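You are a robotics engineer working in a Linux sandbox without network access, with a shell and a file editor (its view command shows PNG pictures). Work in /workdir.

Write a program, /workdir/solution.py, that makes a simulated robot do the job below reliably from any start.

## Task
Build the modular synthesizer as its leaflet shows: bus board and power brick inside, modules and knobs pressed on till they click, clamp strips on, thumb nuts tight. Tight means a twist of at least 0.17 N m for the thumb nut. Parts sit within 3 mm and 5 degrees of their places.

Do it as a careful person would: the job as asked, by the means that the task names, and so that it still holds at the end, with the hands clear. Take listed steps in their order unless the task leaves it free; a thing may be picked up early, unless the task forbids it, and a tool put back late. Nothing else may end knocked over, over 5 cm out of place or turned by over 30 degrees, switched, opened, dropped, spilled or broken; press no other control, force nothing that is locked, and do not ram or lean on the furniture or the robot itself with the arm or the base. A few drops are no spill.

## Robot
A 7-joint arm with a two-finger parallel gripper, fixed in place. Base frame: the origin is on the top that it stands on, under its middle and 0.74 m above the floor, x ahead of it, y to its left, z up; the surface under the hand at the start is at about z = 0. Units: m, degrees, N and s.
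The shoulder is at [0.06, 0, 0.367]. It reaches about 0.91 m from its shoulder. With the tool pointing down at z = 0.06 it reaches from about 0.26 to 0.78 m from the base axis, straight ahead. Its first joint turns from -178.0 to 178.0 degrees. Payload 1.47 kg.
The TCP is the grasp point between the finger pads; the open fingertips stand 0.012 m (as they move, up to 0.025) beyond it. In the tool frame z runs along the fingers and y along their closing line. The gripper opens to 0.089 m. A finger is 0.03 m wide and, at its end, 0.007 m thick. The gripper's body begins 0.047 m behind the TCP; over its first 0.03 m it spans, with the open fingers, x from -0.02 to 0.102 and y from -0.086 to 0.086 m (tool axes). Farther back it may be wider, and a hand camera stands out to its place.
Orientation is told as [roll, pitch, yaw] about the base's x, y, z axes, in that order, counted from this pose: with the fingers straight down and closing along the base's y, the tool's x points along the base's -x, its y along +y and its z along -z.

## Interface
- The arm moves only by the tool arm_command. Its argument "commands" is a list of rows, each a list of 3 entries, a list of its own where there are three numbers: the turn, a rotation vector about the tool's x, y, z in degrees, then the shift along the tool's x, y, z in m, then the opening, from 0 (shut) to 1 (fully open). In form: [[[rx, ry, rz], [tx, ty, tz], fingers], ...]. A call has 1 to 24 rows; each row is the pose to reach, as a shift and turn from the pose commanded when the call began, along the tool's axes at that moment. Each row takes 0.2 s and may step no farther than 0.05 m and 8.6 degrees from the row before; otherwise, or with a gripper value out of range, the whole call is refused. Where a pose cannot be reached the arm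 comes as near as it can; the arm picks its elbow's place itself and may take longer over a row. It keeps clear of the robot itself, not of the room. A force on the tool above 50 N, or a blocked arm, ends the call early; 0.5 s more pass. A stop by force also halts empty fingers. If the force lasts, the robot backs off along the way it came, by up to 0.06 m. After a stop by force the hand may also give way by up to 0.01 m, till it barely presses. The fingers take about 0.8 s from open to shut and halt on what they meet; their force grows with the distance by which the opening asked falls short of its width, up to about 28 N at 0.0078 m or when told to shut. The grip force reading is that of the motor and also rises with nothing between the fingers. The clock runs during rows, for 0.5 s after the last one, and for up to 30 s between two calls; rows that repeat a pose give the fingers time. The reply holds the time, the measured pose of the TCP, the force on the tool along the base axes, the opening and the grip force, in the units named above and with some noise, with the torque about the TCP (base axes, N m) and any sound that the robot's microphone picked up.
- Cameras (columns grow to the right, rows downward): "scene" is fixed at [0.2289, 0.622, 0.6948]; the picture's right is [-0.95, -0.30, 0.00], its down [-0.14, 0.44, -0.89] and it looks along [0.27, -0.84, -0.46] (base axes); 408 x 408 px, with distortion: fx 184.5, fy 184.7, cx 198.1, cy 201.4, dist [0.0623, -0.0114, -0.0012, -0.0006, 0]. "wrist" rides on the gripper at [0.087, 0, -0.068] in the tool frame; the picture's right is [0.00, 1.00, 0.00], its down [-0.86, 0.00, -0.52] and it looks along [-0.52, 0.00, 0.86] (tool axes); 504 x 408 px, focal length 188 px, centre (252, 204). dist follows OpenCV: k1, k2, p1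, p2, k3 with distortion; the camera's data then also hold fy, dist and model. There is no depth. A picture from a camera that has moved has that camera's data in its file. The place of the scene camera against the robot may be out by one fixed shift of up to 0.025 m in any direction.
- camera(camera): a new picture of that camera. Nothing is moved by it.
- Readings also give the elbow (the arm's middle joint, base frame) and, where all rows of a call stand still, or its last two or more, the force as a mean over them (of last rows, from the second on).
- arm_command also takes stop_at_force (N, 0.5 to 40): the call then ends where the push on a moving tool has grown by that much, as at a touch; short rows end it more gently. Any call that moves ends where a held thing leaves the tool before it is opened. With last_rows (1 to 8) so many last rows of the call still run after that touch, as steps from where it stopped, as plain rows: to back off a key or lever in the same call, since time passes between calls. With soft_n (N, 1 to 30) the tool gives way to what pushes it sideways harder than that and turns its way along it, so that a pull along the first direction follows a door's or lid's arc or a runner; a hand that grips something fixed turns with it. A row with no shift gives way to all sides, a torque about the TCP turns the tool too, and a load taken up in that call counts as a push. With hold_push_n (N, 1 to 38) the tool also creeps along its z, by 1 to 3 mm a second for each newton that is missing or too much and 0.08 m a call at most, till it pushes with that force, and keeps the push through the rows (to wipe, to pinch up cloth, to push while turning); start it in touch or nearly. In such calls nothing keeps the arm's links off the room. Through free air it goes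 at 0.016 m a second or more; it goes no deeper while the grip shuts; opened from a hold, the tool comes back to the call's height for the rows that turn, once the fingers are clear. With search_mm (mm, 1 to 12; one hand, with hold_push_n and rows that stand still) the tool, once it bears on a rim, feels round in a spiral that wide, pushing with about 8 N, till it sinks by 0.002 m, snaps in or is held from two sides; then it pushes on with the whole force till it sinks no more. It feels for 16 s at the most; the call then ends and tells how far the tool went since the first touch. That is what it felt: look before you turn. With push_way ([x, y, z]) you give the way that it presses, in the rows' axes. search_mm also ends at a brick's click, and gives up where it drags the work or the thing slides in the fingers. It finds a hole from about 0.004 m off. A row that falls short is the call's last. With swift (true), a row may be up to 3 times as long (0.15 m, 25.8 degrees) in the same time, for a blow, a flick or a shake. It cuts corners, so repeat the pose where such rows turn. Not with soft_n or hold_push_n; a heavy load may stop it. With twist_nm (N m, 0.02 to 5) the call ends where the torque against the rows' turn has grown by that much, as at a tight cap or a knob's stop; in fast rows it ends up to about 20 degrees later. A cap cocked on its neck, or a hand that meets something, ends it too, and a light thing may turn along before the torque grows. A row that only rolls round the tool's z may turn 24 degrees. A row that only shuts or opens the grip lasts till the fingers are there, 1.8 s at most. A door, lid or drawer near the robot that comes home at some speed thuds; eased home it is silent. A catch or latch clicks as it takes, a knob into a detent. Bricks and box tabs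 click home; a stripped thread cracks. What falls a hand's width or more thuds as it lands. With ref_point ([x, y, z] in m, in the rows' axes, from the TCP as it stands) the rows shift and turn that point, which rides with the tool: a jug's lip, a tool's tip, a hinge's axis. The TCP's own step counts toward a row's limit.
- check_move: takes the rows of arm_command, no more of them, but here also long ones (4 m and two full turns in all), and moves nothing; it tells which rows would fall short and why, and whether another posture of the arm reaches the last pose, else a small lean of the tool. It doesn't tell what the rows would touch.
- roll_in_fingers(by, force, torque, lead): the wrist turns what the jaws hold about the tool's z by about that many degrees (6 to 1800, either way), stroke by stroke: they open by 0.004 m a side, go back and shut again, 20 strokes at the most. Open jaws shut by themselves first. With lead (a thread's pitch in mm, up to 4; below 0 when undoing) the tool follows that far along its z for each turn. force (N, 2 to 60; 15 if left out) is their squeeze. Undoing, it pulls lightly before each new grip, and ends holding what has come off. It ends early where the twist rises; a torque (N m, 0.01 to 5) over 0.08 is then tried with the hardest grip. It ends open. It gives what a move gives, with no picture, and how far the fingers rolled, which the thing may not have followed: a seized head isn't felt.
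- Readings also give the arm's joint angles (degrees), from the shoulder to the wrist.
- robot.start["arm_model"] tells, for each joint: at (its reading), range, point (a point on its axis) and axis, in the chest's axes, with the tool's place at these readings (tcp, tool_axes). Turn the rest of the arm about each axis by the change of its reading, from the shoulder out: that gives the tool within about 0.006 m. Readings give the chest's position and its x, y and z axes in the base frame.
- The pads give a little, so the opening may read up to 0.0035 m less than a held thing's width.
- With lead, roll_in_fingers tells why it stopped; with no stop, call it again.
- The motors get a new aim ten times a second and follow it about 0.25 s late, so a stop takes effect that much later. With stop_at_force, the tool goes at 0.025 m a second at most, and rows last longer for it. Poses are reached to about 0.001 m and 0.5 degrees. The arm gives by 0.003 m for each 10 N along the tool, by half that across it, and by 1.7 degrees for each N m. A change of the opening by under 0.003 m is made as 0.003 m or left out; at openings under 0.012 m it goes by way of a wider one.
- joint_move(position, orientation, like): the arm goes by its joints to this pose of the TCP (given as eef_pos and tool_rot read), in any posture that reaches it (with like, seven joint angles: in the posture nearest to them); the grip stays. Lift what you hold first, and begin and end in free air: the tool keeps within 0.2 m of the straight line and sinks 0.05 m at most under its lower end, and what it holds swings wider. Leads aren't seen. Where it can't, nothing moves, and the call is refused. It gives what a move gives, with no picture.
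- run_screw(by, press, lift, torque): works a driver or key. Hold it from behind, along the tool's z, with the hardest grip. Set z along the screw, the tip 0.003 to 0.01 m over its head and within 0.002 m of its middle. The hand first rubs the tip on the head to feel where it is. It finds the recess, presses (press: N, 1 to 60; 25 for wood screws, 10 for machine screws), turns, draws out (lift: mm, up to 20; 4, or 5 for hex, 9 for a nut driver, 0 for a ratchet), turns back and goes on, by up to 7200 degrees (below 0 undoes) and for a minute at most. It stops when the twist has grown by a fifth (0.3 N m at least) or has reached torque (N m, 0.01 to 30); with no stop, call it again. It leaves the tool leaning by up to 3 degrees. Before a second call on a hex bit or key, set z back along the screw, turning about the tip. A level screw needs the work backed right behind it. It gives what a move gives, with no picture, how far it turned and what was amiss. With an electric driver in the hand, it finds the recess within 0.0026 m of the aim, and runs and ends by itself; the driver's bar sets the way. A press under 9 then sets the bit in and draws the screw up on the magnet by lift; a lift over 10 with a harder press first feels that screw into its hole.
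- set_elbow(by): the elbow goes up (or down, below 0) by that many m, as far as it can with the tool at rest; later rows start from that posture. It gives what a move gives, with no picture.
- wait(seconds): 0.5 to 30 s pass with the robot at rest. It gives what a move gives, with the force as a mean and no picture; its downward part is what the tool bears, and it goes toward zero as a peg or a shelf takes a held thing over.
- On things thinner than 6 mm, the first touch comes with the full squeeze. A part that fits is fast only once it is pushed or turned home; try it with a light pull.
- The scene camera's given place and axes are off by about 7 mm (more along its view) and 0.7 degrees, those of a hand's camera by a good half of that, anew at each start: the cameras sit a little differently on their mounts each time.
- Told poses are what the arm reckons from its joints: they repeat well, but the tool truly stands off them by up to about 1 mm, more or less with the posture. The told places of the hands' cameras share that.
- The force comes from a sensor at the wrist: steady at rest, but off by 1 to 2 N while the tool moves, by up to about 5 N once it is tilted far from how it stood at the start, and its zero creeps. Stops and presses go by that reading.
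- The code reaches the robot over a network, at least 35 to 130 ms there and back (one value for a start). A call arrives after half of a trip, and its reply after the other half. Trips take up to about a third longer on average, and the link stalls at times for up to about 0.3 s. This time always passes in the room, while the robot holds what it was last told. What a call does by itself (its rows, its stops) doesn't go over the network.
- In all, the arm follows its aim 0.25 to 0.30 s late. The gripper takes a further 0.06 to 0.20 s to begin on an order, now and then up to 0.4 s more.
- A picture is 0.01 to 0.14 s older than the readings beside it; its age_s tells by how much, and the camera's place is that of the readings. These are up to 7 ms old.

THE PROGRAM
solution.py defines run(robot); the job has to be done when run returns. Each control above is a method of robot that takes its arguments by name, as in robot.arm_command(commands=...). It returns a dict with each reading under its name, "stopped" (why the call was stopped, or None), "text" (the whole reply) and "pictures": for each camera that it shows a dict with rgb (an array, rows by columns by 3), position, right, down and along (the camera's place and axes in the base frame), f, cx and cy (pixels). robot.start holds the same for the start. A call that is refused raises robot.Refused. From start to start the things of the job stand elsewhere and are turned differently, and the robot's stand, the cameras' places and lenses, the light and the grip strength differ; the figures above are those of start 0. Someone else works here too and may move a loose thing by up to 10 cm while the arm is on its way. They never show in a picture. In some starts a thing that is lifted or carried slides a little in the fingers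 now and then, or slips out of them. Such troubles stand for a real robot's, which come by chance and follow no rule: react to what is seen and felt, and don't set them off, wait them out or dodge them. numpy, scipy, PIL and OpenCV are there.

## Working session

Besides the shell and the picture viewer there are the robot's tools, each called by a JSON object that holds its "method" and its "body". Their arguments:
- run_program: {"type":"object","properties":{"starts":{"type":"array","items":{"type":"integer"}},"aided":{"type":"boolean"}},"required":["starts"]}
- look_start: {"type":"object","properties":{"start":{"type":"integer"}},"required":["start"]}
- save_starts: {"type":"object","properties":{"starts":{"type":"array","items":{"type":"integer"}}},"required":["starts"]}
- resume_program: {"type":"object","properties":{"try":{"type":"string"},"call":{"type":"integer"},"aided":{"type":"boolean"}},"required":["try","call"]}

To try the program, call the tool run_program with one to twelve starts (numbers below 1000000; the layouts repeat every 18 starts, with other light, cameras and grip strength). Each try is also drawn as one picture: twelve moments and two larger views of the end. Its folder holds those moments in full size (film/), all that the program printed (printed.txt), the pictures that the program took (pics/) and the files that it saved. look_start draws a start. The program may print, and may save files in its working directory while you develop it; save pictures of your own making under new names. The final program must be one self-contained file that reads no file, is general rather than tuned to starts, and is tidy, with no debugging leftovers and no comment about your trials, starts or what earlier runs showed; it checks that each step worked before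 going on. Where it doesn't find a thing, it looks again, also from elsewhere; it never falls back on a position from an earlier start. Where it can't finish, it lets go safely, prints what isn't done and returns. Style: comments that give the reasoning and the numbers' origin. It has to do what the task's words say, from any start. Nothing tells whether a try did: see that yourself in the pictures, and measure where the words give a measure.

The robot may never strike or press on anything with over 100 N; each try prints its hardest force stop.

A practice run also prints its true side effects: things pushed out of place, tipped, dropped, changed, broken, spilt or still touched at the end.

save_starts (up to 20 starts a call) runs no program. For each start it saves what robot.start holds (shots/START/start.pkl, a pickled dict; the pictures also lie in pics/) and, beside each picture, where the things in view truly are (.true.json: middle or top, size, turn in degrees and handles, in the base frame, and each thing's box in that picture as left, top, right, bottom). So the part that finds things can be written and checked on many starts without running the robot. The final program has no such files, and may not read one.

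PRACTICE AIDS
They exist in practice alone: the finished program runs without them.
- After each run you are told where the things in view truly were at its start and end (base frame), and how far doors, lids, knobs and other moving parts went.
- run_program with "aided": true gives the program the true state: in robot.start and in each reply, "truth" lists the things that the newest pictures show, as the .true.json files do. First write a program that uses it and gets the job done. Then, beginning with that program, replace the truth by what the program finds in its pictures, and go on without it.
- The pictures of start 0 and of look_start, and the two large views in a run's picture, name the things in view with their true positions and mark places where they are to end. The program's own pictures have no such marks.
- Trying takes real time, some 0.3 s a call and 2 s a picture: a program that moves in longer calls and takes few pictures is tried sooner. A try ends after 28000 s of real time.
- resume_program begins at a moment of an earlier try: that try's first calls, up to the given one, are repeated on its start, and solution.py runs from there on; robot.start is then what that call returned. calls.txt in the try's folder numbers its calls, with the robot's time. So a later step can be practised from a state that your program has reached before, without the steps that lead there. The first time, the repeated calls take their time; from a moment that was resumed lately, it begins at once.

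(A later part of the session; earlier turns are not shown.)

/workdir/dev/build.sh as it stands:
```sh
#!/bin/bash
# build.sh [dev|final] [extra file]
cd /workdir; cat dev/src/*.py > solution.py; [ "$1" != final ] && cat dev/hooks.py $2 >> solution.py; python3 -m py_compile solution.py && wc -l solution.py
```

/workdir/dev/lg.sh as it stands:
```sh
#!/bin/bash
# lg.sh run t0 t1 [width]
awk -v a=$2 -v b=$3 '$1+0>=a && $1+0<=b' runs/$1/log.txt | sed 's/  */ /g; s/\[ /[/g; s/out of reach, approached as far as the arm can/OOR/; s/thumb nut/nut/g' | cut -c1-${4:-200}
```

```bash
cd /workdir; cat dev/src/45_scene.py
```

```text
# ----------------------------------------------------------------------------------------------
# What is where, and the looking that keeps this up to date
# ----------------------------------------------------------------------------------------------

# Where loose things are looked for: places in the case's frame and the distance to look from.
# First beside the case and before it, then all round, then all round from closer by.
NEAR_BY = ((-290, -50, 300), (0, -220, 300), (290, -50, 300))
ALL_ROUND = NEAR_BY + tuple((x, y, 300) for x, y in ((0, 0), (250, 150), (0, 150), (-250, 150), (-250, -220), (250, -220)))
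CLOSE_BY = tuple(product((70, 220, 370, -70, -220, -370), (-200, -20, 160), (200,)))


class Thing:
    """A shape at a pose, with the view that last showed it there and that view's support."""

    def __init__(self, shape, place, view=None, score=1.0):
        self.shape, self.pose, self.view, self.score = shape, place, view, score
        self.lies = [shape]     # the lies that later pictures may show it in

    @property
    def centre(self):
        return apply(self.pose, self.shape.top * UP)

    @property
    def credit(self):
        """Its support, less a little for a fallen lie, which is the rarer case."""
        return self.score - 0.03 * (self.shape is not self.shape.part)

    @property
    def trust(self):
        """Its support, less what its lie draws more easily from chance likenesses."""
        return self.score - (self.shape.proof - self.shape.part.proof)

    def excludes(self, other):
        """Whether this sighting and another cannot both be true: they are at one place, or would be
        if this one's distance is misjudged. Large parts of two kinds may lie on each other."""
        a, b = self.shape, other.shape
        if a.part is not b.part and not (a.barrels or b.barrels):
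            return False
        ray = self.view.pose[:3, 3] - self.centre
        level = shift(*(other.centre - self.centre)[2] * ray / ray[2]) @ self.pose
        return overlap(a, self.pose, b, other.pose) or a.part is b.part and overlap(a, level, b, other.pose)


class Scene:
    def __init__(self, arm):
        self.arm = arm
        self.camera = Camera()
        self.mount = None       # the camera in the tool frame
        self.bench = None       # the case's pose as first seen
        self.case = None
        self.built = []         # the seats that are filled
        self.loose = []
        self.upset = set()      # the parts of which one may have fallen over
        self.visits = []        # the places to which the hand has gone for a part
        self.trays = {}
        self.overviews = []

    def seat_pose(self, seat, proud=0.0):
        return self.case.pose @ shift(*seat.place) @ shift(z=proud)

    def set_built(self, seats):
        self.built = seats
        self.case.shape = CASE.joined([(seat.shape, np.array(seat.place, float)) for seat in seats])

    def besides(self, thing):
        return [other for other in self.loose if other is not thing]

    def room(self, T, blocks, loose=None):
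        """The room between blocks at the pose T and everything known, or only some loose things."""
        near = [thing for thing in [self.case, *self.trays.values(), *(self.loose if loose is None else loose)]
                if thing.trust > LIKELY - 0.05 and norm((thing.pose - T)[:2, 3]) < 1.5 * thing.shape.radius + 200]
        return min([clearance(T, blocks, np.eye(4), FIXTURES), clearance(T, blocks, self.bench, LEAFLETS)]
                   + [clearance(T, blocks, thing.pose, thing.shape.bulk) for thing in near])

    def floor_under(self, point):
        """The height of the table, a tray's floor or the case at this point."""
        tops = [0.0]
        for thing in [self.case, *self.trays.values()]:
            place = apply(inv(thing.pose), point)[:2]
            tops += [high[2] for low, high in thing.shape.blocks if (low[:2] < place).all() and (place < high[:2]).all()]
        return max(tops)

    def is_possible(self, shape, T, view, doubt):
        """Whether a loose thing can be at T, if its height is in doubt by so much. It cannot be in
        the table or the case, nor in line with its built like, nor float higher than on the rest."""
        underside = apply(T, np.array(list(product((-0.6, 0, 0.6), (-0.6, 0, 0.6), (0,)))) * shape.bulk.max((0, 1)))
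        eye = view.pose[:3, 3]
        sight = unit(apply(T, shape.top * UP) - eye)
        built = [self.seat_pose(seat, seat.shape.top)[:3, 3] for seat in self.built if seat.shape is shape.part]
        others = [thing for thing in self.loose if thing.shape.part is not shape.part]
        return (all(spot[2] > self.floor_under(spot) - doubt for spot in underside)
                and clearance(T, shape.bulk, self.case.pose, np.array(self.case.shape.blocks)) > -doubt - 2
                and all(norm(np.cross(place - eye, sight)) > 9 for place in built)
                and self.room(shift(z=-doubt - (15 if shape.barrels else 25)) @ T, shape.bulk, others) < 0)

    def screen(self):
        """The case as cover in a view; a little smaller, lest it hide the foot of what stands on it."""
        return self.case.pose, [block + [[1, 1, 0], [-1, -1, -3]] for block in self.case.shape.blocks]

    def hidden(self, target, tool):
        """The share of the 20 mm round a target that the case hides from the camera at this pose."""
        frame, blocks = self.screen()
        spots = target + 10 * np.array([(0, 0, 0), (1, 0, 0), (-1, 0, 0), (0, 1, 0), (0, -1, 0)])
        return blocked((inv(frame) @ tool @ self.mount)[:3, 3], apply(inv(frame), spots), blocks).mean()

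    def snap(self):
        arm = self.arm
        view = View(arm.robot.camera(camera="wrist")["pictures"]["wrist"], self.camera, arm.tool, arm.width)
        self.mount = inv(arm.tool) @ view.pose
        return view

    def look(self, target, distance, along=None, unlike=None, aslant=False):
        """Takes a picture of the target from about this distance, if possible with the direction
        `along` across the picture, which is its wider way, from another side than `unlike`, and
        if `aslant` from 35 degrees or more off the vertical."""
        arm, options = self.arm, []
        bearing = arm.kin.polar(shift(*target))[1]
        for offset, outward, farther in product(range(-165, 166, 15), range(-45, 46, 15), (1, 1.3)):
            T = turn(z=bearing) @ turn(y=-outward) @ hand(offset)
            # 18 degrees above the camera's axis the target is well clear of the fingers.
            sight = (T @ self.mount)[:3, :3] @ unit(np.array([0, -0.33, 1]))
            T[:3, 3] = target - farther * distance * sight - (T @ self.mount)[:3, 3]
            cost = (abs(outward) / 20 + 8 * (1 + sight[2]) + 5 * farther + abs(offset) / 100
                    + abs(arm.kin.roll(T) - arm.joints[6]) / 200 + 20 * self.hidden(target, T))
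            if aslant:
                cost += 30 * max(0, -sight[2] - np.cos(np.radians(35)))
            if along is not None:
                cost += 2 * abs(np.cos(np.radians(bearing + offset - along)))
            if unlike:
                cost += 20 * max(0, 0.35 - norm(sight - unit(target - unlike.pose[:3, 3])))
            options.append((cost, T))
        for _, T in sorted(options, key=lambda option: option[0]):
            if self.room(T, gripper_blocks(arm.opening)) > 20 and arm.kin.reaches(T):
                arm.travel(T)
                return self.snap()
        raise Trouble("there is no place to look from")

    # -- the case

    def find_case(self):
        """Pans over the bench from 330 mm up, which is above the standing leaflets."""
        for bearing in (-40, -5, -75, 30, 65, -40):
            self.arm.swing(turn(z=bearing) @ shift(400, 0, 330) @ hand(0, 20))
            found = detect(self.snap(), CASE, apply(turn(z=bearing), (450, 0, 0)), 280, 3)
            if found and found[0][1] > LIKELY:
                with suppress(Trouble):
                    self.bench = self.calibrate(grounded(found[0][0]))
                    self.case = Thing(CASE, self.bench)
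                    return
                self.arm.travel(self.arm.overhead(self.arm.aim, 300))
        raise Trouble("the case is not to be seen")

    def calibrate(self, case):
        """The camera sits up to 10 mm off its told place. With the wrist turned five ways over
        the case, only the right correction lets all pictures show the case at one place."""
        arm = self.arm
        bearing = arm.kin.polar(case)[1]
        corners = np.array(list(product((-100, 100), (-70, 70), (50,))))
        views, seen = [], []
        self.camera.error = np.eye(4)
        for out, z, offset, lean in ((0, 170, -110, 0), (-40, 140, -20, 20), (50, 120, 0, 0), (0, 170, 70, 0),
                                     (0, 120, 150, 0)):
            arm.travel(shift(*case[:2, 3], z) @ turn(z=bearing) @ shift(out) @ hand(offset, lean))
            view = self.snap()
            for T in sightings(view, CASE, case[:3, 3], 40, 0, 1):
                T = min((T, T @ turn(z=180)), key=lambda way: gap(way, case)[1])
                T = fit([view], CASE, T, (10, 10, 10, 1, 1, 3), 5)
                views.append(view)
                seen.append(apply(inv(view.pose) @ T, corners))
        if len(views) < 4:
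            raise Trouble("the case is not where it was")

        def misses(x):
            told = [apply(inv(view.told @ nudge(x[6:])) @ case @ nudge(x[:6]), corners) for view in views]
            return np.r_[np.ravel(told) - np.ravel(seen), 10 * x[2:5]]      # the case stands on the table

        x = least_squares(misses, np.zeros(12), loss="soft_l1").x
        self.camera.error = nudge(x[6:])
        case = settle(views, CASE, case @ nudge(x[:6]))[0]
        for reach in (4, 2):
            case = fit(views, CASE, grounded(case), (9, 9, 0.05, 0.05, 0.05, 3), reach, camera=self.camera)
        if support(views, CASE, case) < LIKELY:
            raise Trouble("the pictures of the case do not agree")
        return case

    def track_case(self, view):
        """Measures the case in this view, so that it shares the arm's small errors at this posture.
        If it has been moved it is found again, and False is returned."""
        case = self.case
        T = fit([view], case.shape, grounded(case.pose), (5, 5, 1.5, 0.2, 0.2, 2), 4)
        if view.support(case.shape, T) > 0.5:
            case.pose = T
            return True
        for distance in (300, 380):
            view = self.look(case.centre, distance, yaw_of(case.pose))
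            for T, _ in detect(view, case.shape, case.centre, distance - 150, 3)[:1]:
                case.pose = grounded(min((T, T @ turn(z=180)), key=lambda way: gap(way, case.pose)[1]))
                return False
        raise Trouble("the case is not to be seen")

    def sits(self, seat, view, proud=0.0):
        """Whether the part is seen in its seat, well within the task's 3 mm and 5 degrees: in this
        view, or else from one of two other sides."""
        shape = seat.shape
        for again in range(3):
            if again:
                view = self.look(self.seat_pose(seat, shape.top)[:3, 3], max(150, 1.4 * shape.radius), unlike=view)
            hidden = [(self.seat_pose(seat, proud), shape.bulk)] * (seat not in self.built)
            if self.track_case(view.behind(hidden)):
                place = self.seat_pose(seat, proud)
                T = fit([view], shape, place, (3, 3, 0.7, 0.5, 0.5, 3 if shape.symmetry else 0.01), 3)
                distance, angle = gap(T, place)
                if view.support(shape, T) > SEEN and distance < 2.5 and angle < 3:
                    return True
        return False

    # -- the loose things

    def visited(self, thing):
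        return sum(norm((place - thing.centre)[:2]) < 15 for place in self.visits)

    def merit(self, thing):
        """The trust in a sighting, which sinks with each visit in vain."""
        return thing.trust - 0.04 * self.visited(thing)

    def bar(self, part):
        """The merit of the last sighting that is needed to fill all open seats of this part."""
        merits = [self.merit(thing) for thing in self.loose if thing.shape.part is part and thing.view]
        count = sum(seat.shape is part and seat not in self.built for seat in SEATS)
        return sorted(merits + [0] * count)[-count] if count else 1

    def lose(self, thing):
        """Notes that a thing has left the hand, and that no picture has shown it since."""
        thing.view = None
        if thing not in self.loose:
            self.loose.append(thing)

    def note(self, view, part, centre, radius, over_case):
        """Adds the parts of this kind that the view shows. Of two rival sightings the likelier stays,
        and a part that was seen upright and has not been touched since is still upright."""
        lies = part.lies if part in self.upset else [part]
        levels = part.levels + ((52.0,) if part.barrels else (28.0, 50.0)) * int(over_case)
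        view = view.behind([self.screen()])
        for shape in lies:
            for T, score in detect(view, shape, centre, radius, 9 if part.barrels else 6 if part is STRIP else 3, levels):
                thing = Thing(shape, T, view, score)
                rivals = [other for other in self.loose if thing.excludes(other)]
                thing.lies = [part] if any(rival.lies == [part] for rival in rivals) else lies
                likelier = all(thing.credit + 0.1 * (rival.shape.part is part and rival.view is not view) > rival.credit
                               for rival in rivals)
                if likelier and shape in thing.lies and self.is_possible(shape, T, view, 12):
                    self.loose = [other for other in self.loose if other not in rivals] + [thing]
        bar = self.bar(part)
        if bar > SURE:      # there are no spare parts, so the clearly weaker sightings are false
            self.loose = [thing for thing in self.loose if thing.shape.part is not part or thing.trust > bar - 0.1]

    def survey(self, parts, spots):
        """Looks over these spots till there is a sure sighting for every seat of these parts."""
        for x, y, distance in spots:
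            wanted = [part for part in parts if self.bar(part) <= SURE]
            if not wanted:
                break
            centre = apply(self.bench, (x, y, 10))
            try:
                view = self.look(centre, distance, yaw_of(self.bench) + (90 if abs(x) > 280 else 0))
            except Trouble:
                continue
            self.overviews.append(view)
            for shape in TRAYS:
                for T, score in detect(view, shape, centre, 110, 2)[:1]:
                    if score > max(LIKELY, self.trays[shape].score - 0.1 if shape in self.trays else 0):
                        self.trays[shape] = Thing(shape, grounded(T), view, score)
            for part in wanted:
                self.note(view, part, centre, 0.6 * distance, np.hypot(x, y) < 100)

    def rested(self, shape, T, view):
        """T brought down on the floor under it, if it is about there, and fitted to this view. The
        arm's errors of 1 mm make the height from two views doubtful by three times as much."""
        floor = self.floor_under(T[:3, 3])
        if tilt_of(T) > 1 or abs(T[2, 3] - floor) > (8 if shape.barrels and floor < 5 else 2.5):
            return T
        ray = view.pose[:3, 3] - apply(T, shape.top * UP)
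        T = shift(*(floor - T[2, 3]) * ray / ray[2]) @ levelled(T)
        return fit([view], shape, T, (3, 3, 0.01, 0.01, 0.01, 2 if shape.symmetry else 0.01), 2)

    def confirm(self, thing, view):
        """Whether this view and the one before show the thing at one place, which then is its pose."""
        if thing.view is None:
            return False
        # One picture tells the direction of a small thing far better than its distance.
        ray = thing.view.pose[:3, 3] - thing.centre
        view = view.behind([self.screen()])
        views, options = [thing.view, view], []
        for shape in thing.lies:
            start = thing.pose if shape is thing.shape else levelled(thing.pose)
            for rise in (0, 8, -8, 16, -16, 26):
                T, score = settle(views, shape, shift(*rise * ray / ray[2]) @ start, 5)
                mean = np.mean([each.support(shape, T) for each in views])
                if score > SEEN and mean > shape.proof and self.is_possible(shape, T, view, 5):
                    options.append(Thing(shape, T, view, mean))
                    if score > SURE:
                        break
        if options:
            best = max(options, key=lambda option: option.credit)
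            thing.shape, thing.view, thing.score = best.shape, view, best.score
            thing.pose = self.rested(best.shape, best.pose, view)
        return bool(options)

    def locate(self, part, near):
        """A loose part of this kind that two pictures have just shown. One that is at the seat or was
        lost comes first, and one close by is preferred, as these may be in the way."""
        def rank(thing):
            distance = norm((thing.centre - near)[:2])
            return (distance > 20 or self.visited(thing) > 4, thing.view is not None,
                    -self.merit(thing) - 0.3 * (distance < 70))

        searches = [ALL_ROUND, CLOSE_BY]
        for attempt in range(16):
            thing = min((thing for thing in self.loose if thing.shape.part is part), key=rank, default=None)
            # A fresh search does more good than a long chase after weak sightings.
            if searches and (thing is None or self.merit(thing) < SURE and attempt + self.visited(thing) > 3):
                self.survey([part], searches.pop(0))
                self.upset.add(part)
                continue
            if thing is None:
                break
            if thing.view:
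                self.visits.append(thing.centre)
            else:
                self.upset.add(part)
            along = yaw_of(thing.pose) + 90 * (np.abs(part.bulk[..., 1]).max() == part.radius)
            fresh = thing.view and norm(thing.view.pose[:3, 3] - thing.centre) < 250
            view = None
            with suppress(Trouble):
                # From straight above, a nut on its head is much like an upright one.
                view = self.look(thing.centre, max(150, 1.4 * part.radius) + 90 * (thing.view is None),
                                 along if part.radius > 30 else None, thing.view if fresh else None, len(thing.lies) > 2)
            if view and self.confirm(thing, view):
                return thing
            self.loose.remove(thing)
            self.visits += [thing.centre] * bool(thing.view)     # a sighting that fails counts twice
            if view:
                self.note(view, part, thing.centre, 160, norm((self.case.pose - thing.pose)[:2, 3]) < 300)
        raise Trouble(f"no {part.name} is to be found")

    def is_bare(self, T, shape):
        """Whether nothing known lies near a thing at T, and a survey picture shows a plain top there.
        For a black knob that has to be a light one."""
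        margin = np.array([[-25, -25, 1], [25, 25, 0]])
        if self.room(T, np.array([shape.bulk.min((0, 1)), shape.bulk.max((0, 1))])[None] + margin) < 0.5:
            return False
        for view in sorted(reversed(self.overviews), key=lambda view: norm((view.pose - T)[:2, 3]) // 50)[:3]:
            image, seen, _ = view.plan(T, shape.bulk[:, 1, :2].max(0) + 25, 3.0)
            if seen.all():
                fine, coarse = (cv2.GaussianBlur(image, (0, 0), sigma) for sigma in (1, 3))
                plain = (norm(fine - coarse) / (norm(coarse) + 25)).max() < 0.08
                return plain and (shape.part is not KNOB or image.mean() > 90)
        return False
```

```bash
cd /workdir; cat dev/src/30_vision.py; cat dev/hooks.py
```

```text
# ----------------------------------------------------------------------------------------------
# Seeing: wire models of the things are matched to the edges in the hand camera's pictures
# ----------------------------------------------------------------------------------------------

# What changes on stepping over an edge into a thing, as weights on relative red, green and blue.
# Weights that sum to zero see a hue and are blind to shadows.
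ANY = (0, 0, 0)
BRIGHTER = (0.58, 0.58, 0.58)
DARKER = (-0.58, -0.58, -0.58)
GREENER = (-2.0, 2.4, -0.4)
GOLDEN = (1.05, 0.75, -1.8)
GOLD_ON_BLACK = (1.2, 0.4, -0.4)
BLACK_ON_GREEN = (0.3, -1.4, 0.0)

SEEN = 0.45     # least support of a thing that is there: about half of its edges are plain to see
LIKELY, SURE = 0.6, 0.7      # supports that chance likenesses seldom and hardly ever reach

# Middle and half width of the hue in degrees, then the least and most saturation.
COLOURS = {"red": (0, 16, 0.22, 1), "yellow": (43, 21, 0.42, 1), "blue": (221, 18, 0.33, 1),
           "green": (135, 38, 0.27, 1), "brass": (42, 20, 0.42, 1), "walnut": (15, 24, 0.2, 0.75),
           "grey": (0, 180, 0, 0.3), "black": (0, 180, 0, 0.45)}


def has_colour(rgb, name):
    hue, width, least, most = COLOURS[name]
    hsv = cv2.cvtColor(rgb.reshape(-1, 1, 3), cv2.COLOR_RGB2HSV).reshape(rgb.shape)
    return (np.abs(wrap(hsv[..., 0] - hue)) <= width) & (hsv[..., 1] >= least) & (hsv[..., 1] <= most)


class Shape:
    """Wire model of a thing, with its origin under its middle.

    Every edge sample is a row of seven vectors: its place, the edge's direction, the way into
    the thing, the colour key, the normals of the two faces that meet there, and a last one whose
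    first entry says that the edge shows only where it is part of the outline."""

    def __init__(self, name, top, symmetry):
        self.name = name
        self.top = top              # height of the face that is searched for
        self.symmetry = symmetry    # the turn after which it looks the same; 0 if round
        self.samples = np.zeros((0, 7, 3))
        self.marks = np.zeros((0, 2, 3))        # places of print, and the step from each to plain ground
        self.blocks, self.solids = [], []       # both are in the hand's way, but only blocks hide edges
        self.barrels, self.paints = [], []
        self.holds = []
        self.levels = (2.0,)        # heights at which it may be lying: table and tray floor are 0 and 4
        self.tilts = []             # for a tumbled part: the turns in which it is searched for
        self.guesses = []           # turns about its middle by which a first sighting may be wrong
        self.part = self            # the upright shape of the same part
        self.lies = [self]          # the shapes of all the ways in which the part may come to lie
        self.righting = None        # for a fallen part: the turn that brings it to the lie before
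        self.proof = SEEN           # the support that it takes to believe in it

    @property
    def bulk(self):
        return np.array(self.blocks + self.solids)

    @property
    def height(self):
        return self.bulk[:, 1, 2].max()

    @property
    def radius(self):
        return np.abs(self.bulk[:, :, :2]).max()

    def spins(self):
        """The turns about its axis that leave it looking the same."""
        return [turn(z=angle) for angle in range(0, 360, self.symmetry or 15)]

    def joined(self, parts):
        """This shape with others set on it, each at a place and not turned."""
        whole = Shape(self.name, self.top, self.symmetry)
        whole.levels = self.levels
        for part, place in [(self, np.zeros(3))] + parts:
            whole.samples = np.concatenate([whole.samples, part.samples + np.eye(7)[:, :1] * place])
            whole.marks = np.concatenate([whole.marks, part.marks + np.eye(2)[:, :1] * place])
            whole.blocks += [block + place for block in part.blocks]
            whole.solids += [solid + place for solid in part.solids]
        whole.paints = self.paints
        return whole

    def laid(self, how, top, symmetry):
        """A shape made of barrels, turned by `how` through right angles and put on the ground."""
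        shape = Shape(self.name, top, symmetry)
        how = shift(*-apply(how, self.height / 2 * UP)) @ how
        how = shift(z=-lowest(how, self.bulk)) @ how
        shape.samples = np.concatenate([self.samples[:, :6] @ how[:3, :3].T, self.samples[:, 6:]], 1)
        shape.samples[:, 0] += how[:3, 3]
        shape.samples[:, 3] = self.samples[:, 3]
        shape.solids = [np.sort(apply(how, solid), 0) for solid in self.solids]
        shape.barrels = [(how, *barrel[1:]) for barrel in self.barrels]
        shape.paints = [(colour, apply(how, spots)) for colour, spots in self.paints]
        return shape

    def may_lie_as(self, fallen, righting=None):
        """A fallen part shows little more than an outline, and so needs better proof."""
        fallen.part, fallen.levels, fallen.righting, fallen.proof = self, self.levels, righting, self.proof + 0.15
        self.lies.append(fallen)

    def _add(self, place, along, inward, key, face, other, outline=False):
        rows = np.broadcast_arrays(place, along, inward, key, face, other, (outline, 0, 0))
        self.samples = np.concatenate([self.samples, np.stack(rows, 1)])

    def edge(self, a, b, inward, key=ANY, face=UP, other=UP, outline=False, spacing=4.0):
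        a, b = np.array(a, float), np.array(b, float)
        count = np.clip(round(norm(b - a) / spacing), 2, 18)    # or long edges would drown the details
        s = np.linspace(1.5, norm(b - a) - 1.5, count)[:, None]
        self._add(a + s * unit(b - a), unit(b - a), inward, key, face, other, outline)

    def rectangle(self, x, y, z, key=ANY, face=UP, **style):
        (x0, y0, _), (x1, y1, _) = box(x, y, 0)
        corners = np.array([(x0, y0, z), (x1, y0, z), (x1, y1, z), (x0, y1, z)])
        for a, b in zip(corners, np.roll(corners, -1, 0)):
            inward = np.cross(UP, unit(b - a))
            self.edge(a, b, inward + 0.5 * (UP - face), key, face, -inward, **style)

    def cuboid(self, x, y, z, key, spacing=4.0):
        """A block that shows only by its outline."""
        (x0, y0, z0), (x1, y1, z1) = block = box(x, y, z)
        self.blocks.append(block)
        self.rectangle(x, y, z1, key, outline=True, spacing=spacing)
        self.rectangle(x, y, z0, key, -UP, outline=True, spacing=spacing)
        for px, sx in ((x0, -1), (x1, 1)):
            for py, sy in ((y0, -1), (y1, 1)):
                self.edge((px, py, z0), (px, py, z1), (-sx, -sy, 0), key, (sx, 0, 0), (0, sy, 0), True, spacing)

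    def ring(self, x, y, z, radius, key=ANY, face=UP, rim=False, count=12):
        """A circle on a face, or a barrel's rim."""
        angle = np.arange(count) * 2 * np.pi / count
        out = np.stack([np.cos(angle), np.sin(angle), 0 * angle], 1)
        self._add((x, y, z) + radius * out, np.cross(UP, out), -out - rim * face, key, face, out if rim else face, rim)

    def barrel(self, radius, low, high, key):
        """An upright cylinder that shows only by its outline."""
        self.barrels.append((np.eye(4), radius, low, high, key))
        self.solids.append(box(radius, radius, (low, high)))
        self.ring(0, 0, low, radius, key, -UP, True, round(2 * radius))
        self.ring(0, 0, high, radius, key, UP, True, round(2 * radius))

    def paint(self, colour, xs, ys, z):
        self.paints.append((colour, np.array([(x, y, z) for x in xs for y in ys], float)))

    def mark(self, xs, ys, z, step):
        self.marks = np.concatenate([self.marks, [((x, y, z), step) for x in xs for y in ys]])

    def bare(self, spots, eye):
        """The spots of paint that the eye can judge: not hidden, nor seen so flat that they mirror."""
        return spots[~blocked(eye, spots + 0.5 * UP, self.blocks) & (unit(eye - spots)[:, 2] > 0.45)]

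    def seen_from(self, eye):
        """The edge samples that an eye at this place, in the thing's frame, can see."""
        rows = self.samples
        facing = (rows[:, 4:6] * (eye - rows[:, :1])).sum(2) > 0
        rows = rows[np.where(rows[:, 6, 0] > 0, facing[:, 0] != facing[:, 1], facing.any(1))]
        rows = rows[~blocked(eye, rows[:, 0], [b + [[0.4], [-0.4]] for b in self.blocks]), :4]
        for frame, radius, low, high, key in self.barrels:
            x, y, z = apply(inv(frame), eye)
            if np.hypot(x, y) > 0.3 * abs(z) + radius:      # else its sides are a mere pixel or two long
                for angle in np.arctan2(y, x) + np.array([-1, 1]) * np.arccos(radius / np.hypot(x, y)):
                    out, axis = frame[:3, :3] @ (np.cos(angle), np.sin(angle), 0), frame[:3, 2]
                    rows = np.concatenate([rows, [[frame[:3, 3] + radius * out + s * axis, axis, -out, key]
                                                  for s in np.arange(low + 2, high - 1, 3)]])
        for frame, radius, low, high, _ in self.barrels[:-1]:       # each may hide the ones after it
            rays = apply(inv(frame), rows[:, 0] + np.arange(1, 16)[:, None, None] * unit(eye - rows[:, 0]))
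            inside = (norm(rays[..., :2]) < radius - 0.4) & (np.abs(rays[..., 2] * 2 - low - high) < high - low - 0.8)
            rows = rows[~inside.any(0)]
        return rows


class Camera:
    """How the hand camera truly sits against its told pose; found by calibration."""

    def __init__(self):
        self.error = np.eye(4)


class View:
    """One picture of the hand camera, with the tool's pose and opening at that moment."""

    def __init__(self, picture, camera, tool, width):
        self.image = np.asarray(picture["rgb"], np.float32)
        self.camera = camera
        axes = np.array([picture[name] for name in ("right", "down", "along")]).T
        self.told = pose(Rotation.from_matrix(axes).as_matrix(), np.array(picture["position"]) / MM)
        self.focal = picture["f"]
        self.centre = np.array([picture["cx"], picture["cy"]]) - 0.5    # pixel 0 spans 0 to 1
        self.cover = [(tool, gripper_blocks(width)[:-1])]     # poses and blocks that hide part of the view

    @property
    def pose(self):
        return self.told @ self.camera.error

    def behind(self, cover):
        """The same view with more of it hidden."""
        view = copy(self)
        view.cover = self.cover + cover
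        return view

    def project(self, points, T=np.eye(4)):
        q = apply(inv(self.pose) @ T, points)
        return self.centre + self.focal * q[..., :2] / np.maximum(q[..., 2:], 1.0)

    def sample(self, pixels):
        grid = pixels.reshape(len(pixels), -1, 2).astype(np.float32)
        colours = cv2.remap(self.image, grid, None, cv2.INTER_CUBIC, borderMode=cv2.BORDER_REPLICATE)
        return np.clip(colours, 0, 255).reshape(pixels.shape[:-1] + (3,))

    def shows(self, points, T=np.eye(4)):
        """Which points are inside the picture and not behind the gripper or other cover."""
        pixels = self.project(points, T)
        seen = ((pixels > 3) & (pixels < np.array(self.image.shape[1::-1]) - 4)).all(1)
        for frame, blocks in self.cover:
            eye = apply(inv(frame), self.pose[:3, 3])
            seen[seen] = ~blocked(eye, apply(inv(frame) @ T, points[seen]), blocks)
        return seen

    def edges(self, shape, T, reach):
        """Looks for each visible model edge within `reach` pixels along its normal. Gives the
        model points, their normals in the picture, the pixels found and how clear each edge is."""
        rows = shape.seen_from(apply(inv(T), self.pose[:3, 3]))
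        rows = rows[self.shows(rows[:, 0], T)]
        if not len(rows):
            return np.zeros((0, 3)), np.zeros((0, 2)), np.zeros((0, 2)), np.zeros(0)
        points, keys = rows[:, 0], rows[:, 3]
        pixels = self.project(points, T)
        along = unit(self.project(points + rows[:, 1], T) - pixels)
        normal = along[:, ::-1] * (1, -1)
        normal *= np.sign(((self.project(points + rows[:, 2], T) - pixels) * normal).sum(1))[:, None]
        s = np.arange(-np.ceil(2 * reach) - 3, np.ceil(2 * reach) + 4) / 2
        lines = pixels[:, None] + s[:, None] * normal[:, None]
        profile = sum(self.sample(lines + k * along[:, None]) for k in (-1.2, 0, 1.2)) / 3
        # Dividing by the local colour makes an edge in shadow count as much as one in the light;
        # the 15 grey levels keep the grain of black surfaces from counting.
        slope = (profile[:, 3:] - profile[:, :-3]) / (profile.mean(1, keepdims=True) + 15)
        s = (s[3:] + s[:-3]) / 2
        strength = np.where(keys.any(1)[:, None], (slope * keys[:, None]).sum(2), norm(slope))
        left, mid, right = strength[:, :-2], strength[:, 1:-1], strength[:, 2:]
        peak = np.where((mid >= left) & (mid > right), np.maximum(mid, 0), 0)
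        best = (np.sqrt(peak) * np.exp(-(s[1:-1] / reach) ** 2)).argmax(1)
        pick = np.arange(len(best)), best
        bend = np.maximum(2 * mid[pick] - left[pick] - right[pick], 1e-6)
        offset = s[1:-1][best] + 0.25 * np.clip((right[pick] - left[pick]) / bend, -1, 1)
        clear = peak[pick] ** 2 / (peak[pick] ** 2 + 0.1 ** 2)
        return points, normal, pixels + offset[:, None] * normal, clear

    def support(self, shape, T):
        """From 0 to 1: how well the picture bears out the shape at this pose."""
        points, normal, found, clear = self.edges(shape, T, 2.0)
        eye = apply(inv(T), self.pose[:3, 3])
        if len(points) < 12 or unit(eye)[2] < 0.4 and not (shape.barrels or shape.tilts):
            return 0.0      # a flat thing seen edge on is a mere line
        match = clear * np.exp(-(norm(found - self.project(points, T)) / 1.1) ** 4)
        # Edges of both main directions must match, or any straight rim would pass for a long thing.
        weights = (normal @ np.linalg.eigh(normal.T @ normal)[1]) ** 2 + 0.02
        score = np.sqrt(np.prod(match @ weights / weights.sum(0)))
        for colour, spots in shape.paints:
            spots = shape.bare(spots[self.shows(spots, T)], eye)
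            if len(spots):
                score *= min(1.0, has_colour(self.sample(self.project(spots, T)), colour).mean() / 0.6)
        return score

    def ink(self, shape, T):
        """How much the shape's marks stand out from the ground beside them."""
        places, steps = shape.marks[:, 0], shape.marks[:, 1]
        eye = apply(inv(T), self.pose[:3, 3])
        seen = np.ones(len(places), bool)
        for k in (-1, 0, 1):
            seen &= self.shows(places + k * steps, T) & ~blocked(eye, places + k * steps + 0.5 * UP, shape.bulk)
        if not seen.any():
            return 0.0
        before, on, after = (self.sample(self.project((places + k * steps)[seen], T)) for k in (-1, 0, 1))
        # The lesser of the two differences ignores the border of a shadow.
        return np.mean(np.minimum(norm(on - before), norm(on - after)) / (norm(on) + 25))

    def plan(self, T, half, step):
        """The plane z = 0 of the frame T as if seen square on, and which of it is in sight."""
        x, y = (np.arange(-round(h / step), round(h / step) + 1) * step for h in half)
        points = np.stack(np.broadcast_arrays(x[None], y[:, None], 0.0), 2)
        coarse = points[::3, ::3]
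        seen = self.shows(coarse.reshape(-1, 3), T).reshape(coarse.shape[:2]).astype(np.float32)
        seen = cv2.resize(seen, points.shape[1::-1]) > 0.99
        return self.sample(self.project(points, T)), seen, points


def fit(views, shape, T, slack, reach=3.0, pivot=np.eye(4), camera=None):
    """Refines the pose T to match the edges in all views. `slack` holds how far it may be off along
    and about the axes of the pivot, a pose on the thing. With a camera, its error is fitted too.

    Blur and shine make a thing look up to half a pixel larger or smaller, which for a nut or knob
    would mean 5 mm in distance. So these may be magnified by about that much in each view."""
    slack = np.r_[slack, (6, 6, 6, 0.7, 0.7, 0.7) if camera else (), [0.5 if shape.barrels else 0.001] * len(views)]
    probes = np.eye(6) * 0.01
    change = np.zeros(len(slack))
    for span in np.r_[np.geomspace(reach, 1.5, 4 + int(reach)), 1.5, 1.5]:
        matches = [(view, *view.edges(shape, T, span)) for view in views]
        rows, misses, weights = [], [], []
        for own, (view, points, normal, found, clear) in zip(np.eye(len(views)), matches):
            pixels, whole = view.project(points, T), view.project(shape.samples[:, 0], T)
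            zoom = ((pixels - whole.mean(0)) * normal).sum(1) / max(norm(whole.std(0)), 1)
            frames = [T @ pivot @ nudge(probe) @ inv(pivot) for probe in probes]
            if camera:
                frames += [view.pose @ nudge(-probe) @ inv(view.pose) @ T for probe in probes]
            moves = [((view.project(points, F) - pixels) * normal).sum(1) / 0.01 for F in frames]
            rows.append(np.c_[np.transpose(moves), np.outer(zoom, own)])
            misses.append(((found - pixels) * normal).sum(1))
            weights.append(clear)
        J, miss, clear = np.concatenate(rows), np.concatenate(misses), np.concatenate(weights)
        step = np.zeros(len(slack))
        for scale in span * np.array([0.8, 0.5, 0.35]):
            weight = clear / (1 + ((miss - J @ step) / scale) ** 2) / scale ** 2
            step = np.linalg.solve(J.T * weight @ J + np.diag(slack ** -2.0),
                                   J.T @ (weight * miss) - change / slack ** 2)
        change[:-len(views)] += step[:-len(views)]
        T = T @ pivot @ nudge(step[:6]) @ inv(pivot)
        if camera:
            camera.error = camera.error @ nudge(step[6:12])
    return T


def pattern(shape, T, eye, level):
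    """The edges of a thing at T as the eye sees them on this level, told in complex numbers: their
    places, their normals and their colour keys, and the spots of each paint. Of a thing that lies
    flat only the upper edges are taken, which look the same from anywhere."""
    eye = eye if shape.tilts else apply(T, 1e5 * UP + (1, 2, 0))

    def mapped(points):
        rays = apply(T, points) - eye
        return (eye + rays * (level - eye[2]) / rays[:, 2:] - T[:3, 3])[:, :2] @ (1, 1j)

    rows = shape.seen_from(apply(inv(T), eye))
    if not shape.tilts:
        rows = rows[(np.abs(rows[:, 0, 2] - shape.top) < (13 if shape.barrels else 2.5)) & (np.abs(rows[:, 1, 2]) < 0.8)]
    places = mapped(rows[:, 0])
    normals = 1j * (mapped(rows[:, 0] + rows[:, 1]) - places)
    normals *= np.sign(((mapped(rows[:, 0] + rows[:, 2]) - places) * normals.conj()).real)
    paints = [mapped(shape.bare(spots, apply(inv(T), eye))) for _, spots in shape.paints]
    return places, normals, rows[:, 3], paints


def sightings(view, shape, centre, radius, ground, count):
    """Poses near `centre` at which the shape might rest on the height `ground`, best first.

    The picture is mapped on the level of the shape's upper edges. There those edges are a rigid
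    pattern, so all places are tried at once by correlation, for one turn after the other."""
    level, size = ground + shape.top, norm(shape.samples[:, 0, :2]).max()
    step = max((view.pose[2, 3] - level) / view.focal, size / 60, radius / 160)
    border, middle = int((size + 40 * bool(shape.tilts)) / step) + 2, int(radius / step)
    image, seen, grid = view.plan(shift(centre[0], centre[1], level), [(border + middle) * step] * 2, step)
    smooth = cv2.GaussianBlur(image, (0, 0), 0.7)
    scale = seen[..., None] / (cv2.GaussianBlur(image, (0, 0), 2.5) + 15)
    slope = (cv2.Sobel(smooth, -1, 1, 0) + 1j * cv2.Sobel(smooth, -1, 0, 1)) * scale / 4
    # Gradients are complex numbers. Squared, they no longer tell which side is the brighter.
    # For each colour key there are 16 maps: how clear an edge is at each of 16 bearings.
    maps = {}
    for key in set(map(tuple, shape.samples[:, 3])):
        field = slope @ key if any(key) else (slope ** 2).sum(2)
        field = field / (np.abs(field) + (0.12 if any(key) else 0.12 ** 2))
        maps[key] = [cv2.GaussianBlur(np.maximum((field * bearing).real, 0).astype(np.float32), (0, 0), 0.8)
                     for bearing in np.exp(-2j * np.pi * np.arange(16) / 16)]
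    masks = [(has_colour(smooth, colour) & seen).astype(np.float32) for colour, _ in shape.paints]
    grid = grid[border:-border, border:-border]

    def mean_over(layers, places):
        corners = np.round([places.imag / step, places.real / step]).astype(int).clip(-border, border) + border
        total = np.zeros(grid.shape[:2], np.float32)
        for layer, row, column in zip(layers, *corners):
            total += layer[row:row + len(total), column:column + len(total)]
        return total / len(places)

    found = []
    for tilt in shape.tilts or [np.eye(4)]:
        rest = shift(centre[0], centre[1], ground - lowest(tilt, shape.bulk))
        best, best_yaw = np.zeros(grid.shape[:2]), np.zeros(grid.shape[:2])
        for yaw in np.arange(0, 180, np.degrees(2.2 * step / size)) if shape.symmetry else [0]:
            places, normals, keys, paints = pattern(shape, rest @ turn(z=yaw) @ tilt, view.pose[:3, 3], level)
            score = 1.0
            for mask, spots in zip(masks, paints):
                score = score * (np.minimum(1, mean_over([mask] * len(spots), spots) / 0.6) if len(spots) else 1)
            if np.max(score) > 0.5:
                bearings = np.round(np.angle(normals ** np.where(keys.any(1), 1, 2)) * 8 / np.pi).astype(int) % 16
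                score = score * mean_over([maps[tuple(key)][k] for key, k in zip(keys, bearings)], places)
                best_yaw[score > best] = yaw
                best = np.maximum(best, score)
        best[norm(grid) > radius] = 0
        for _ in range(count):
            at = np.unravel_index(best.argmax(), best.shape)
            if best[at] > 0.15:
                found.append((best[at], shift(*grid[at][:2]) @ rest @ turn(z=best_yaw[at]) @ tilt))
            offsets = np.abs((grid - grid[at]) @ turn(z=best_yaw[at])[:3, :2])
            best[(offsets < 0.5 * shape.bulk[:, 1, :2].max(0) + 10).all(2)] = 0
    return [T for _, T in sorted(found, key=lambda item: -item[0])[:count + len(shape.tilts)]]


def support(views, shape, T):
    return min(view.support(shape, T) for view in views)


def settle(views, shape, T, reach=4.0):
    """The pose near T that suits the views best, and its support. A thing is taken to lie flat
    unless a tilted pose does clearly better, as a small tilt is easily read into the grain."""
    yaw = 15 if shape.symmetry else 0.01
    middle = shift(z=shape.top)

    def best(starts, slack):
        return max((fit(views, shape, start, slack, reach, middle) for start in starts),
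                   key=lambda found: support(views, shape, found))

    guesses = [np.eye(4)] + shape.guesses + shape.tilts * (len(views) > 1)
    starts = [levelled(T @ middle) @ guess @ inv(middle) for guess in guesses]
    flat = best([start for start in starts if tilt_of(start) < 1], (10, 10, 5, 0.01, 0.01, yaw))
    T = best([T if tilt_of(T) > 1 else flat] + [start for start in starts if tilt_of(start) > 1], (10, 10, 10, 15, 15, yaw))
    gain = support(views, shape, T) - support(views, shape, flat)
    if gain < 0.05 or shape.barrels and (gain < 0.12 or tilt_of(T) < 15):
        T = flat
    if len(shape.marks):    # it looks alike both ways round but for its marks
        T = max((T, T @ turn(z=180)), key=lambda way: sum(view.ink(shape, way) for view in views))
    return T, support(views, shape, T)


def overlap(shape_a, A, shape_b, B):
    """Whether two things would fill the same space if they stood at the same height."""
    return clearance(grounded(A), shape_a.bulk, grounded(B), shape_b.bulk) < -1.5


def detect(view, shape, centre, radius, count, levels=None):
    """Where the view shows things of this shape round the centre: (pose, support), best first."""
    found = []
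    tries = [settle([view], shape, T) for level in levels or shape.levels
             for T in sightings(view, shape, centre, radius, level, count)]
    for T, score in sorted(tries, key=lambda item: -item[1]):
        whole = view.shows(shape.samples[:, 0], T).mean() > 0.75    # a few edges fit almost anywhere
        if score > shape.proof and whole and not any(overlap(shape, T, shape, other) for other, _ in found):
            found.append((T, score))
    return found


# ---- development hooks (not part of the final program)
import pickle as _pk, time as _tm, functools as _ft, traceback as _tb, builtins as _bi, os as _os
np.set_printoptions(precision=2, suppress=True, linewidth=200)
_LOG=open('log.txt','a',buffering=1); _T0=_tm.time(); _S=dict(n=0,t=0,calls=0,scene=None)
def log(*a): _bi.print(f"{_S['t']:6.1f}",*a,file=_LOG)
def print(*a): log('!!',*a); a[0].startswith('Once') or _bi.print(*a)
_STD=('time_s','eef_pos','tool_rot','ft_force','moment','width','finger_force','joint angles','elbow','joints allow','chest','mean force')
def _p(T): return f"[{T[0,3]:.1f} {T[1,3]:.1f} {T[2,3]:.1f} y{yaw_of(T):.1f}"+(f" T{min(tilt_of(T),180-tilt_of(T)):.1f}" if 0.3<tilt_of(T)<179.7 else '')+"]"
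def _c(T):
    sc=_S['scene']; return _p(inv(sc.case.pose)@T if sc and sc.case else T)
def _n(s): return s.name[:3]+('','/side/','/head/')[s.part.lies.index(s)]
_call=Arm.call
def _call2(self,control,**k):
    try: r=_call(self,control,**k)
    except Trouble as t: log('REFUSED',str(t)[:200]); raise
    _S['tr']=r.get('truth'); _S['tr']=_S['tr']['things'] if isinstance(_S['tr'],dict) else _S['tr']; _S['t']=r['time_s']; _S['calls']+=1
    ex=[l[:400 if control!='arm_command' else 160].replace('the force on the tool changed by as much as was asked','TOUCH').split('; the comm')[0] for l in r['text'].split('\n') if not l.startswith(_STD)]
    log(f"   #{_S['calls']} {control[:4]}{len(k.get('commands',''))}",*[f'{a[:6]}={v}' for a,v in k.items() if a in('hold_push_n','search_mm')],_c(self.tool),'F',r['ft_force'],'w',round(self.width,1),self.joints.round().astype(int),' | '.join(ex)); return r
Arm.call=_call2
_snap=Scene.snap
def _snap2(self):
    _S['scene']=self; arm=self.arm; cam=arm.robot.camera; got={}
    class R:
        def camera(s,**k): got['r']=cam(**k); return got['r']
    real=arm.robot; arm.robot=R()
    try: v=_snap(self)
    finally: arm.robot=real
    _S['n']+=1; _S['calls']+=1; v.n=_S['n']; d=got['r']; p=dict(d['pictures']['wrist']); p['rgb']=cv2.imencode('.png',p['rgb'])[1]
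    tag=_tb.extract_stack()[-2].name; tag=tag if tag!='look' else [f.name for f in _tb.extract_stack()[:-2] if f.name!='w'][-1]
    _pk.dump(dict(pic=p,tool=arm.tool,width=arm.width,tag=tag,truth=d.get('truth'),error=self.camera.error,case=self.case and self.case.pose,
        built=[SEATS.index(s) for s in self.built],loose=[(t.shape.name,t.pose) for t in self.loose],load=arm.load and (arm.load.shape.name,arm.load.pose)),open(f"v{v.n:03d}_{tag}.pkl",'wb'))
    tr=d.get('truth') or []; tr=tr['things'] if isinstance(tr,dict) else tr
    odd=[f"{t['name']} tilt {t['tilt']} "+_c(shift(*np.array(t['centre'])*1000)@turn(z=t['yaw'])) for t in tr if t.get('tilt',0)>8 and 'centre' in t and t['name'].split()[-1] in('module','nut','knob','strip','brick','board') and (self.built or t['tilt']>50)]
    log(f"   #{_S['calls']} v{v.n} {tag}",*odd); return v
Scene.snap=_snap2
def _hook(cls,name,after):
    f=getattr(cls,name)
    def w(self,*a,**k):
        pre=after(self,None,*a) if after.__name__=='both' else None
        r=f(self,*a,**k); after(self,(r,pre),*a); return r
    setattr(cls,name,w)
_hook(Scene,'calibrate',lambda s,r,c: log('calibrated',s.camera.error[:3,3],turn_of(s.camera.error),_p(r[0])))
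_hook(Scene,'survey',lambda s,r,*a: log('survey',*[f"{_n(t.shape)}{t.score:.2f}{_c(t.pose)}" for t in s.loose+list(s.trays.values())]))
_hook(Scene,'note',lambda s,r,v,shape,c,rad,*a: rad==160 and log('note',*[f"{_n(t.shape)}{t.score:.2f}{_c(t.pose)}" for t in s.loose if t.view and t.view.n==v.n]))
def both(s,r,t,v):
    if r is None: return t.pose,t.view
    log('confirm',_n(t.shape),r[0],getattr(r[1][1],'n',''),[round(float(x.support(t.shape,t.pose)),2) for x in (r[1][1],v) if x],_c(t.pose),'moved',np.round(gap(t.pose,r[1][0]),1))
_hook(Scene,'confirm',both)
def both(s,r,v):
    if r is None: return s.case.pose
    log('case',r[0],round(float(v.support(s.case.shape,s.case.pose)),2),_p(s.case.pose))
_hook(Scene,'track_case',both)
def _sits(s,r,seat,v,proud=0):
    P=s.seat_pose(seat,proud); T=fit([v],seat.shape,P,(3,3,.7,.5,.5,3 if seat.shape.symmetry else .01),3); log('sits' if seat not in s.built else 'review',seat.shape.name,r[0],round(float(v.support(seat.shape,T)),2),_p(inv(P)@T))
_hook(Scene,'sits',_sits)
def both(s,r,v):
    L=s.arm.load
    if r is None: return L.pose
    D=L.pose@inv(r[1]); tip=np.array([0,0,20.]); log('load',L.shape.name,[round(float(v.support(L.shape,s.arm.tool@P)),2) for P in (r[1],L.pose)],apply(D,tip)-tip,turn_of(D))
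_hook(Builder,'measure_load',both)
def both(s,r,goal,*a):
    if r: log('lowered',r[0],'off',s.tool[:3,3]-goal[:3,3])
_hook(Arm,'lower',both)
def both(s,r,t,origin,g):
    if r is None: log('take',_n(t.shape),'tool on part',_p(g.tool),'open',g.opening,'tool',_p(origin@g.tool))
_hook(Builder,'take',both)
def both(s,r,seat):
    log('=== done' if r else '=== install',seat.shape.name,np.round(seat.place),'real',round(_tm.time()-_T0),'cpu',round(_tm.process_time()))
_hook(Builder,'install',both)
_run=run
def run(robot):
    try: _run(robot)
    except BaseException: log(_tb.format_exc()); raise
```

```bash
cd /workdir; dev/build.sh final; cp -r dev/src dev/src_026; ls runs | tail -5; cat dev/sh.sh; cat dev/tr.sh; cat dev/mkres.py
```

```text
1775 solution.py
021_start68
022_start62
023_start62
024_start75
025_start75
#!/bin/bash
# sh.sh [run] [t0] [t1] [n]: short log of a run (default: the newest)
r=${1:-$(ls runs | tail -1)}; dev/lg.sh $r ${2:-0} ${3:-99999} 135 | grep -v ' arm_\| join\| case True' | grep -v '#[0-9]* v[0-9]* [a-z_]*$' | head -${4:-50}
#!/bin/bash
# tr.sh run-prefix : trouble overview
for d in runs/$1*; do echo "## $d $(grep '=== done' $d/log.txt | tail -1 | cut -c1-70)"; grep -a '!!\|REFUSED\|left the tool\|Traceback\|Error\|heard: [^s]\|force above\|blocked\|out of reach' $d/log.txt | sed 's/ F \[.*\] stopped/ stopped/; s/ F \[.*\] heard/ heard/; s/ F \[.*\] out of/ out of/; s/Once more: //; s/  */ /g' | cut -c1-120 | awk '{k=$0; sub(/^ *[0-9.]+ /,"",k); if(k==p){n++} else {if(n)print "     x"n+1; print; n=0}; p=k} END{if(n)print "     x"n+1}' | head -${2:-14}; done
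# mkres.py run n [count] : harness that resumes after view n of that run and installs the next seat(s)
exec(open('/workdir/dev/vt.py').read())
run,n=sys.argv[1].replace('_','_start'),int(sys.argv[2]); count=int(sys.argv[3]) if len(sys.argv)>3 else 1
v=getv(run,n); x=v.extra
import re
call=[re.search(r'#(\d+) ',l).group(1) for l in open(f'/workdir/runs/{run}/log.txt') if f' v{n} ' in l][0]; print(run,'call',call)
open('/tmp/res.py','w').write(f'''
def run(robot):
    B=Builder(robot); sc=B.scene; by={{s.shape.name:s.shape for s in SEATS}}
    sc.camera.error=np.array({x['error'].tolist()}); sc.bench=np.array({x['case'].tolist()}); sc.case=Thing(CASE,sc.bench); sc.set_built([SEATS[k] for k in {x['built']}])
    B.arm.opening=B.arm.width if B.arm.width>1 else 0; sc.snap(); todo=[s for s in SEATS if s not in sc.built]; sc.upset.add(todo[0].shape)
    try:
        sc.survey(list(dict.fromkeys(s.shape for s in todo)),NEAR_BY)
        for n,T in {[(n,T.tolist()) for n,T in x['loose']]}:
            if by[n] is todo[0].shape and not any(t.shape.part is by[n] for t in sc.loose): sc.lose(Thing(by[n],np.array(T)))
        for seat in todo[:{count}]: B.install(seat)
    except BaseException: log(_tb.format_exc())
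    B.retire()
''')
```

{"method": "run_program", "body": {"starts": [101]}}

```text
start 101: the program ran to its end; ended at 1572 s after 448 calls; force stops 0; side effects: none; picture: runs/026_start101/film.png
truly, at the start (base frame, m): synthesizer case middle [0.467, -0.15, 0.034], turned 136.0 degrees; bus board middle [0.611, -0.005, 0.025], turned 135.0 degrees; power brick middle [0.741, -0.209, 0.013], turned -138.0 degrees; clamp strip middle [0.572, -0.044, 0.022], turned 135.0 degrees; clamp strip middle [0.539, -0.077, 0.022], turned 135.0 degrees; red oscillator module middle [0.776, -0.28, 0.026], turned 135.0 degrees; blue filter module middle [0.676, -0.38, 0.026], turned 135.0 degrees; yellow envelope module middle [0.622, -0.327, 0.026], turned 135.0 degrees; white mixer module middle [0.83, -0.334, 0.026], turned 135.0 degrees; green delay module middle [0.73, -0.434, 0.026], turned 135.0 degrees; thumb nut middle [0.309, -0.033, 0.011], turned 135.0 degrees; thumb nut middle [0.274, 0.002, 0.011], turned 135.0 degrees; thumb nut middle [0.238, 0.037, 0.011], turned 135.0 degrees; thumb nut middle [0.203, 0.073, 0.011], turned 135.0 degrees; encoder knob middle [0.387, 0.045, 0.013], turned 135.0 degrees; encoder knob middle [0.351, 0.08, 0.013], turned 135.0 degrees
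truly, at the end (base frame, m): synthesizer case middle [0.46, -0.147, 0.034], turned 134.0 degrees; bus board middle [0.442, -0.165, 0.019], turned 134.0 degrees; power brick middle [0.479, -0.129, 0.017], turned -46.0 degrees; clamp strip middle [0.5, -0.106, 0.053], turned 134.0 degrees; clamp strip middle [0.419, -0.187, 0.053], turned 134.0 degrees; red oscillator module middle [0.516, -0.206, 0.05], turned 134.0 degrees; blue filter module middle [0.488, -0.176, 0.05], turned 134.0 degrees; yellow envelope module middle [0.46, -0.147, 0.05], turned 134.0 degrees; white mixer module middle [0.403, -0.088, 0.05], turned 134.0 degrees; green delay module middle [0.431, -0.117, 0.05], turned 134.0 degrees; thumb nut middle [0.502, -0.275, 0.064], turned 102.0 degrees; thumb nut middle [0.586, -0.195, 0.064], turned 76.0 degrees; thumb nut middle [0.333, -0.099, 0.064], turned 71.0 degrees; thumb nut middle [0.417, -0.019, 0.064], turned 103.0 degrees; encoder knob middle [0.379, -0.111, 0.06], turned 45.0 degrees; encoder knob middle [0.408, -0.14, 0.06], turned 164.0 degrees
Once more: the green module is not where it was.
Once more: the green module is not where it was.
Once more: the green module is not where it was.
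Once more: the white module is not where it was.
The synthesizer is built.
```

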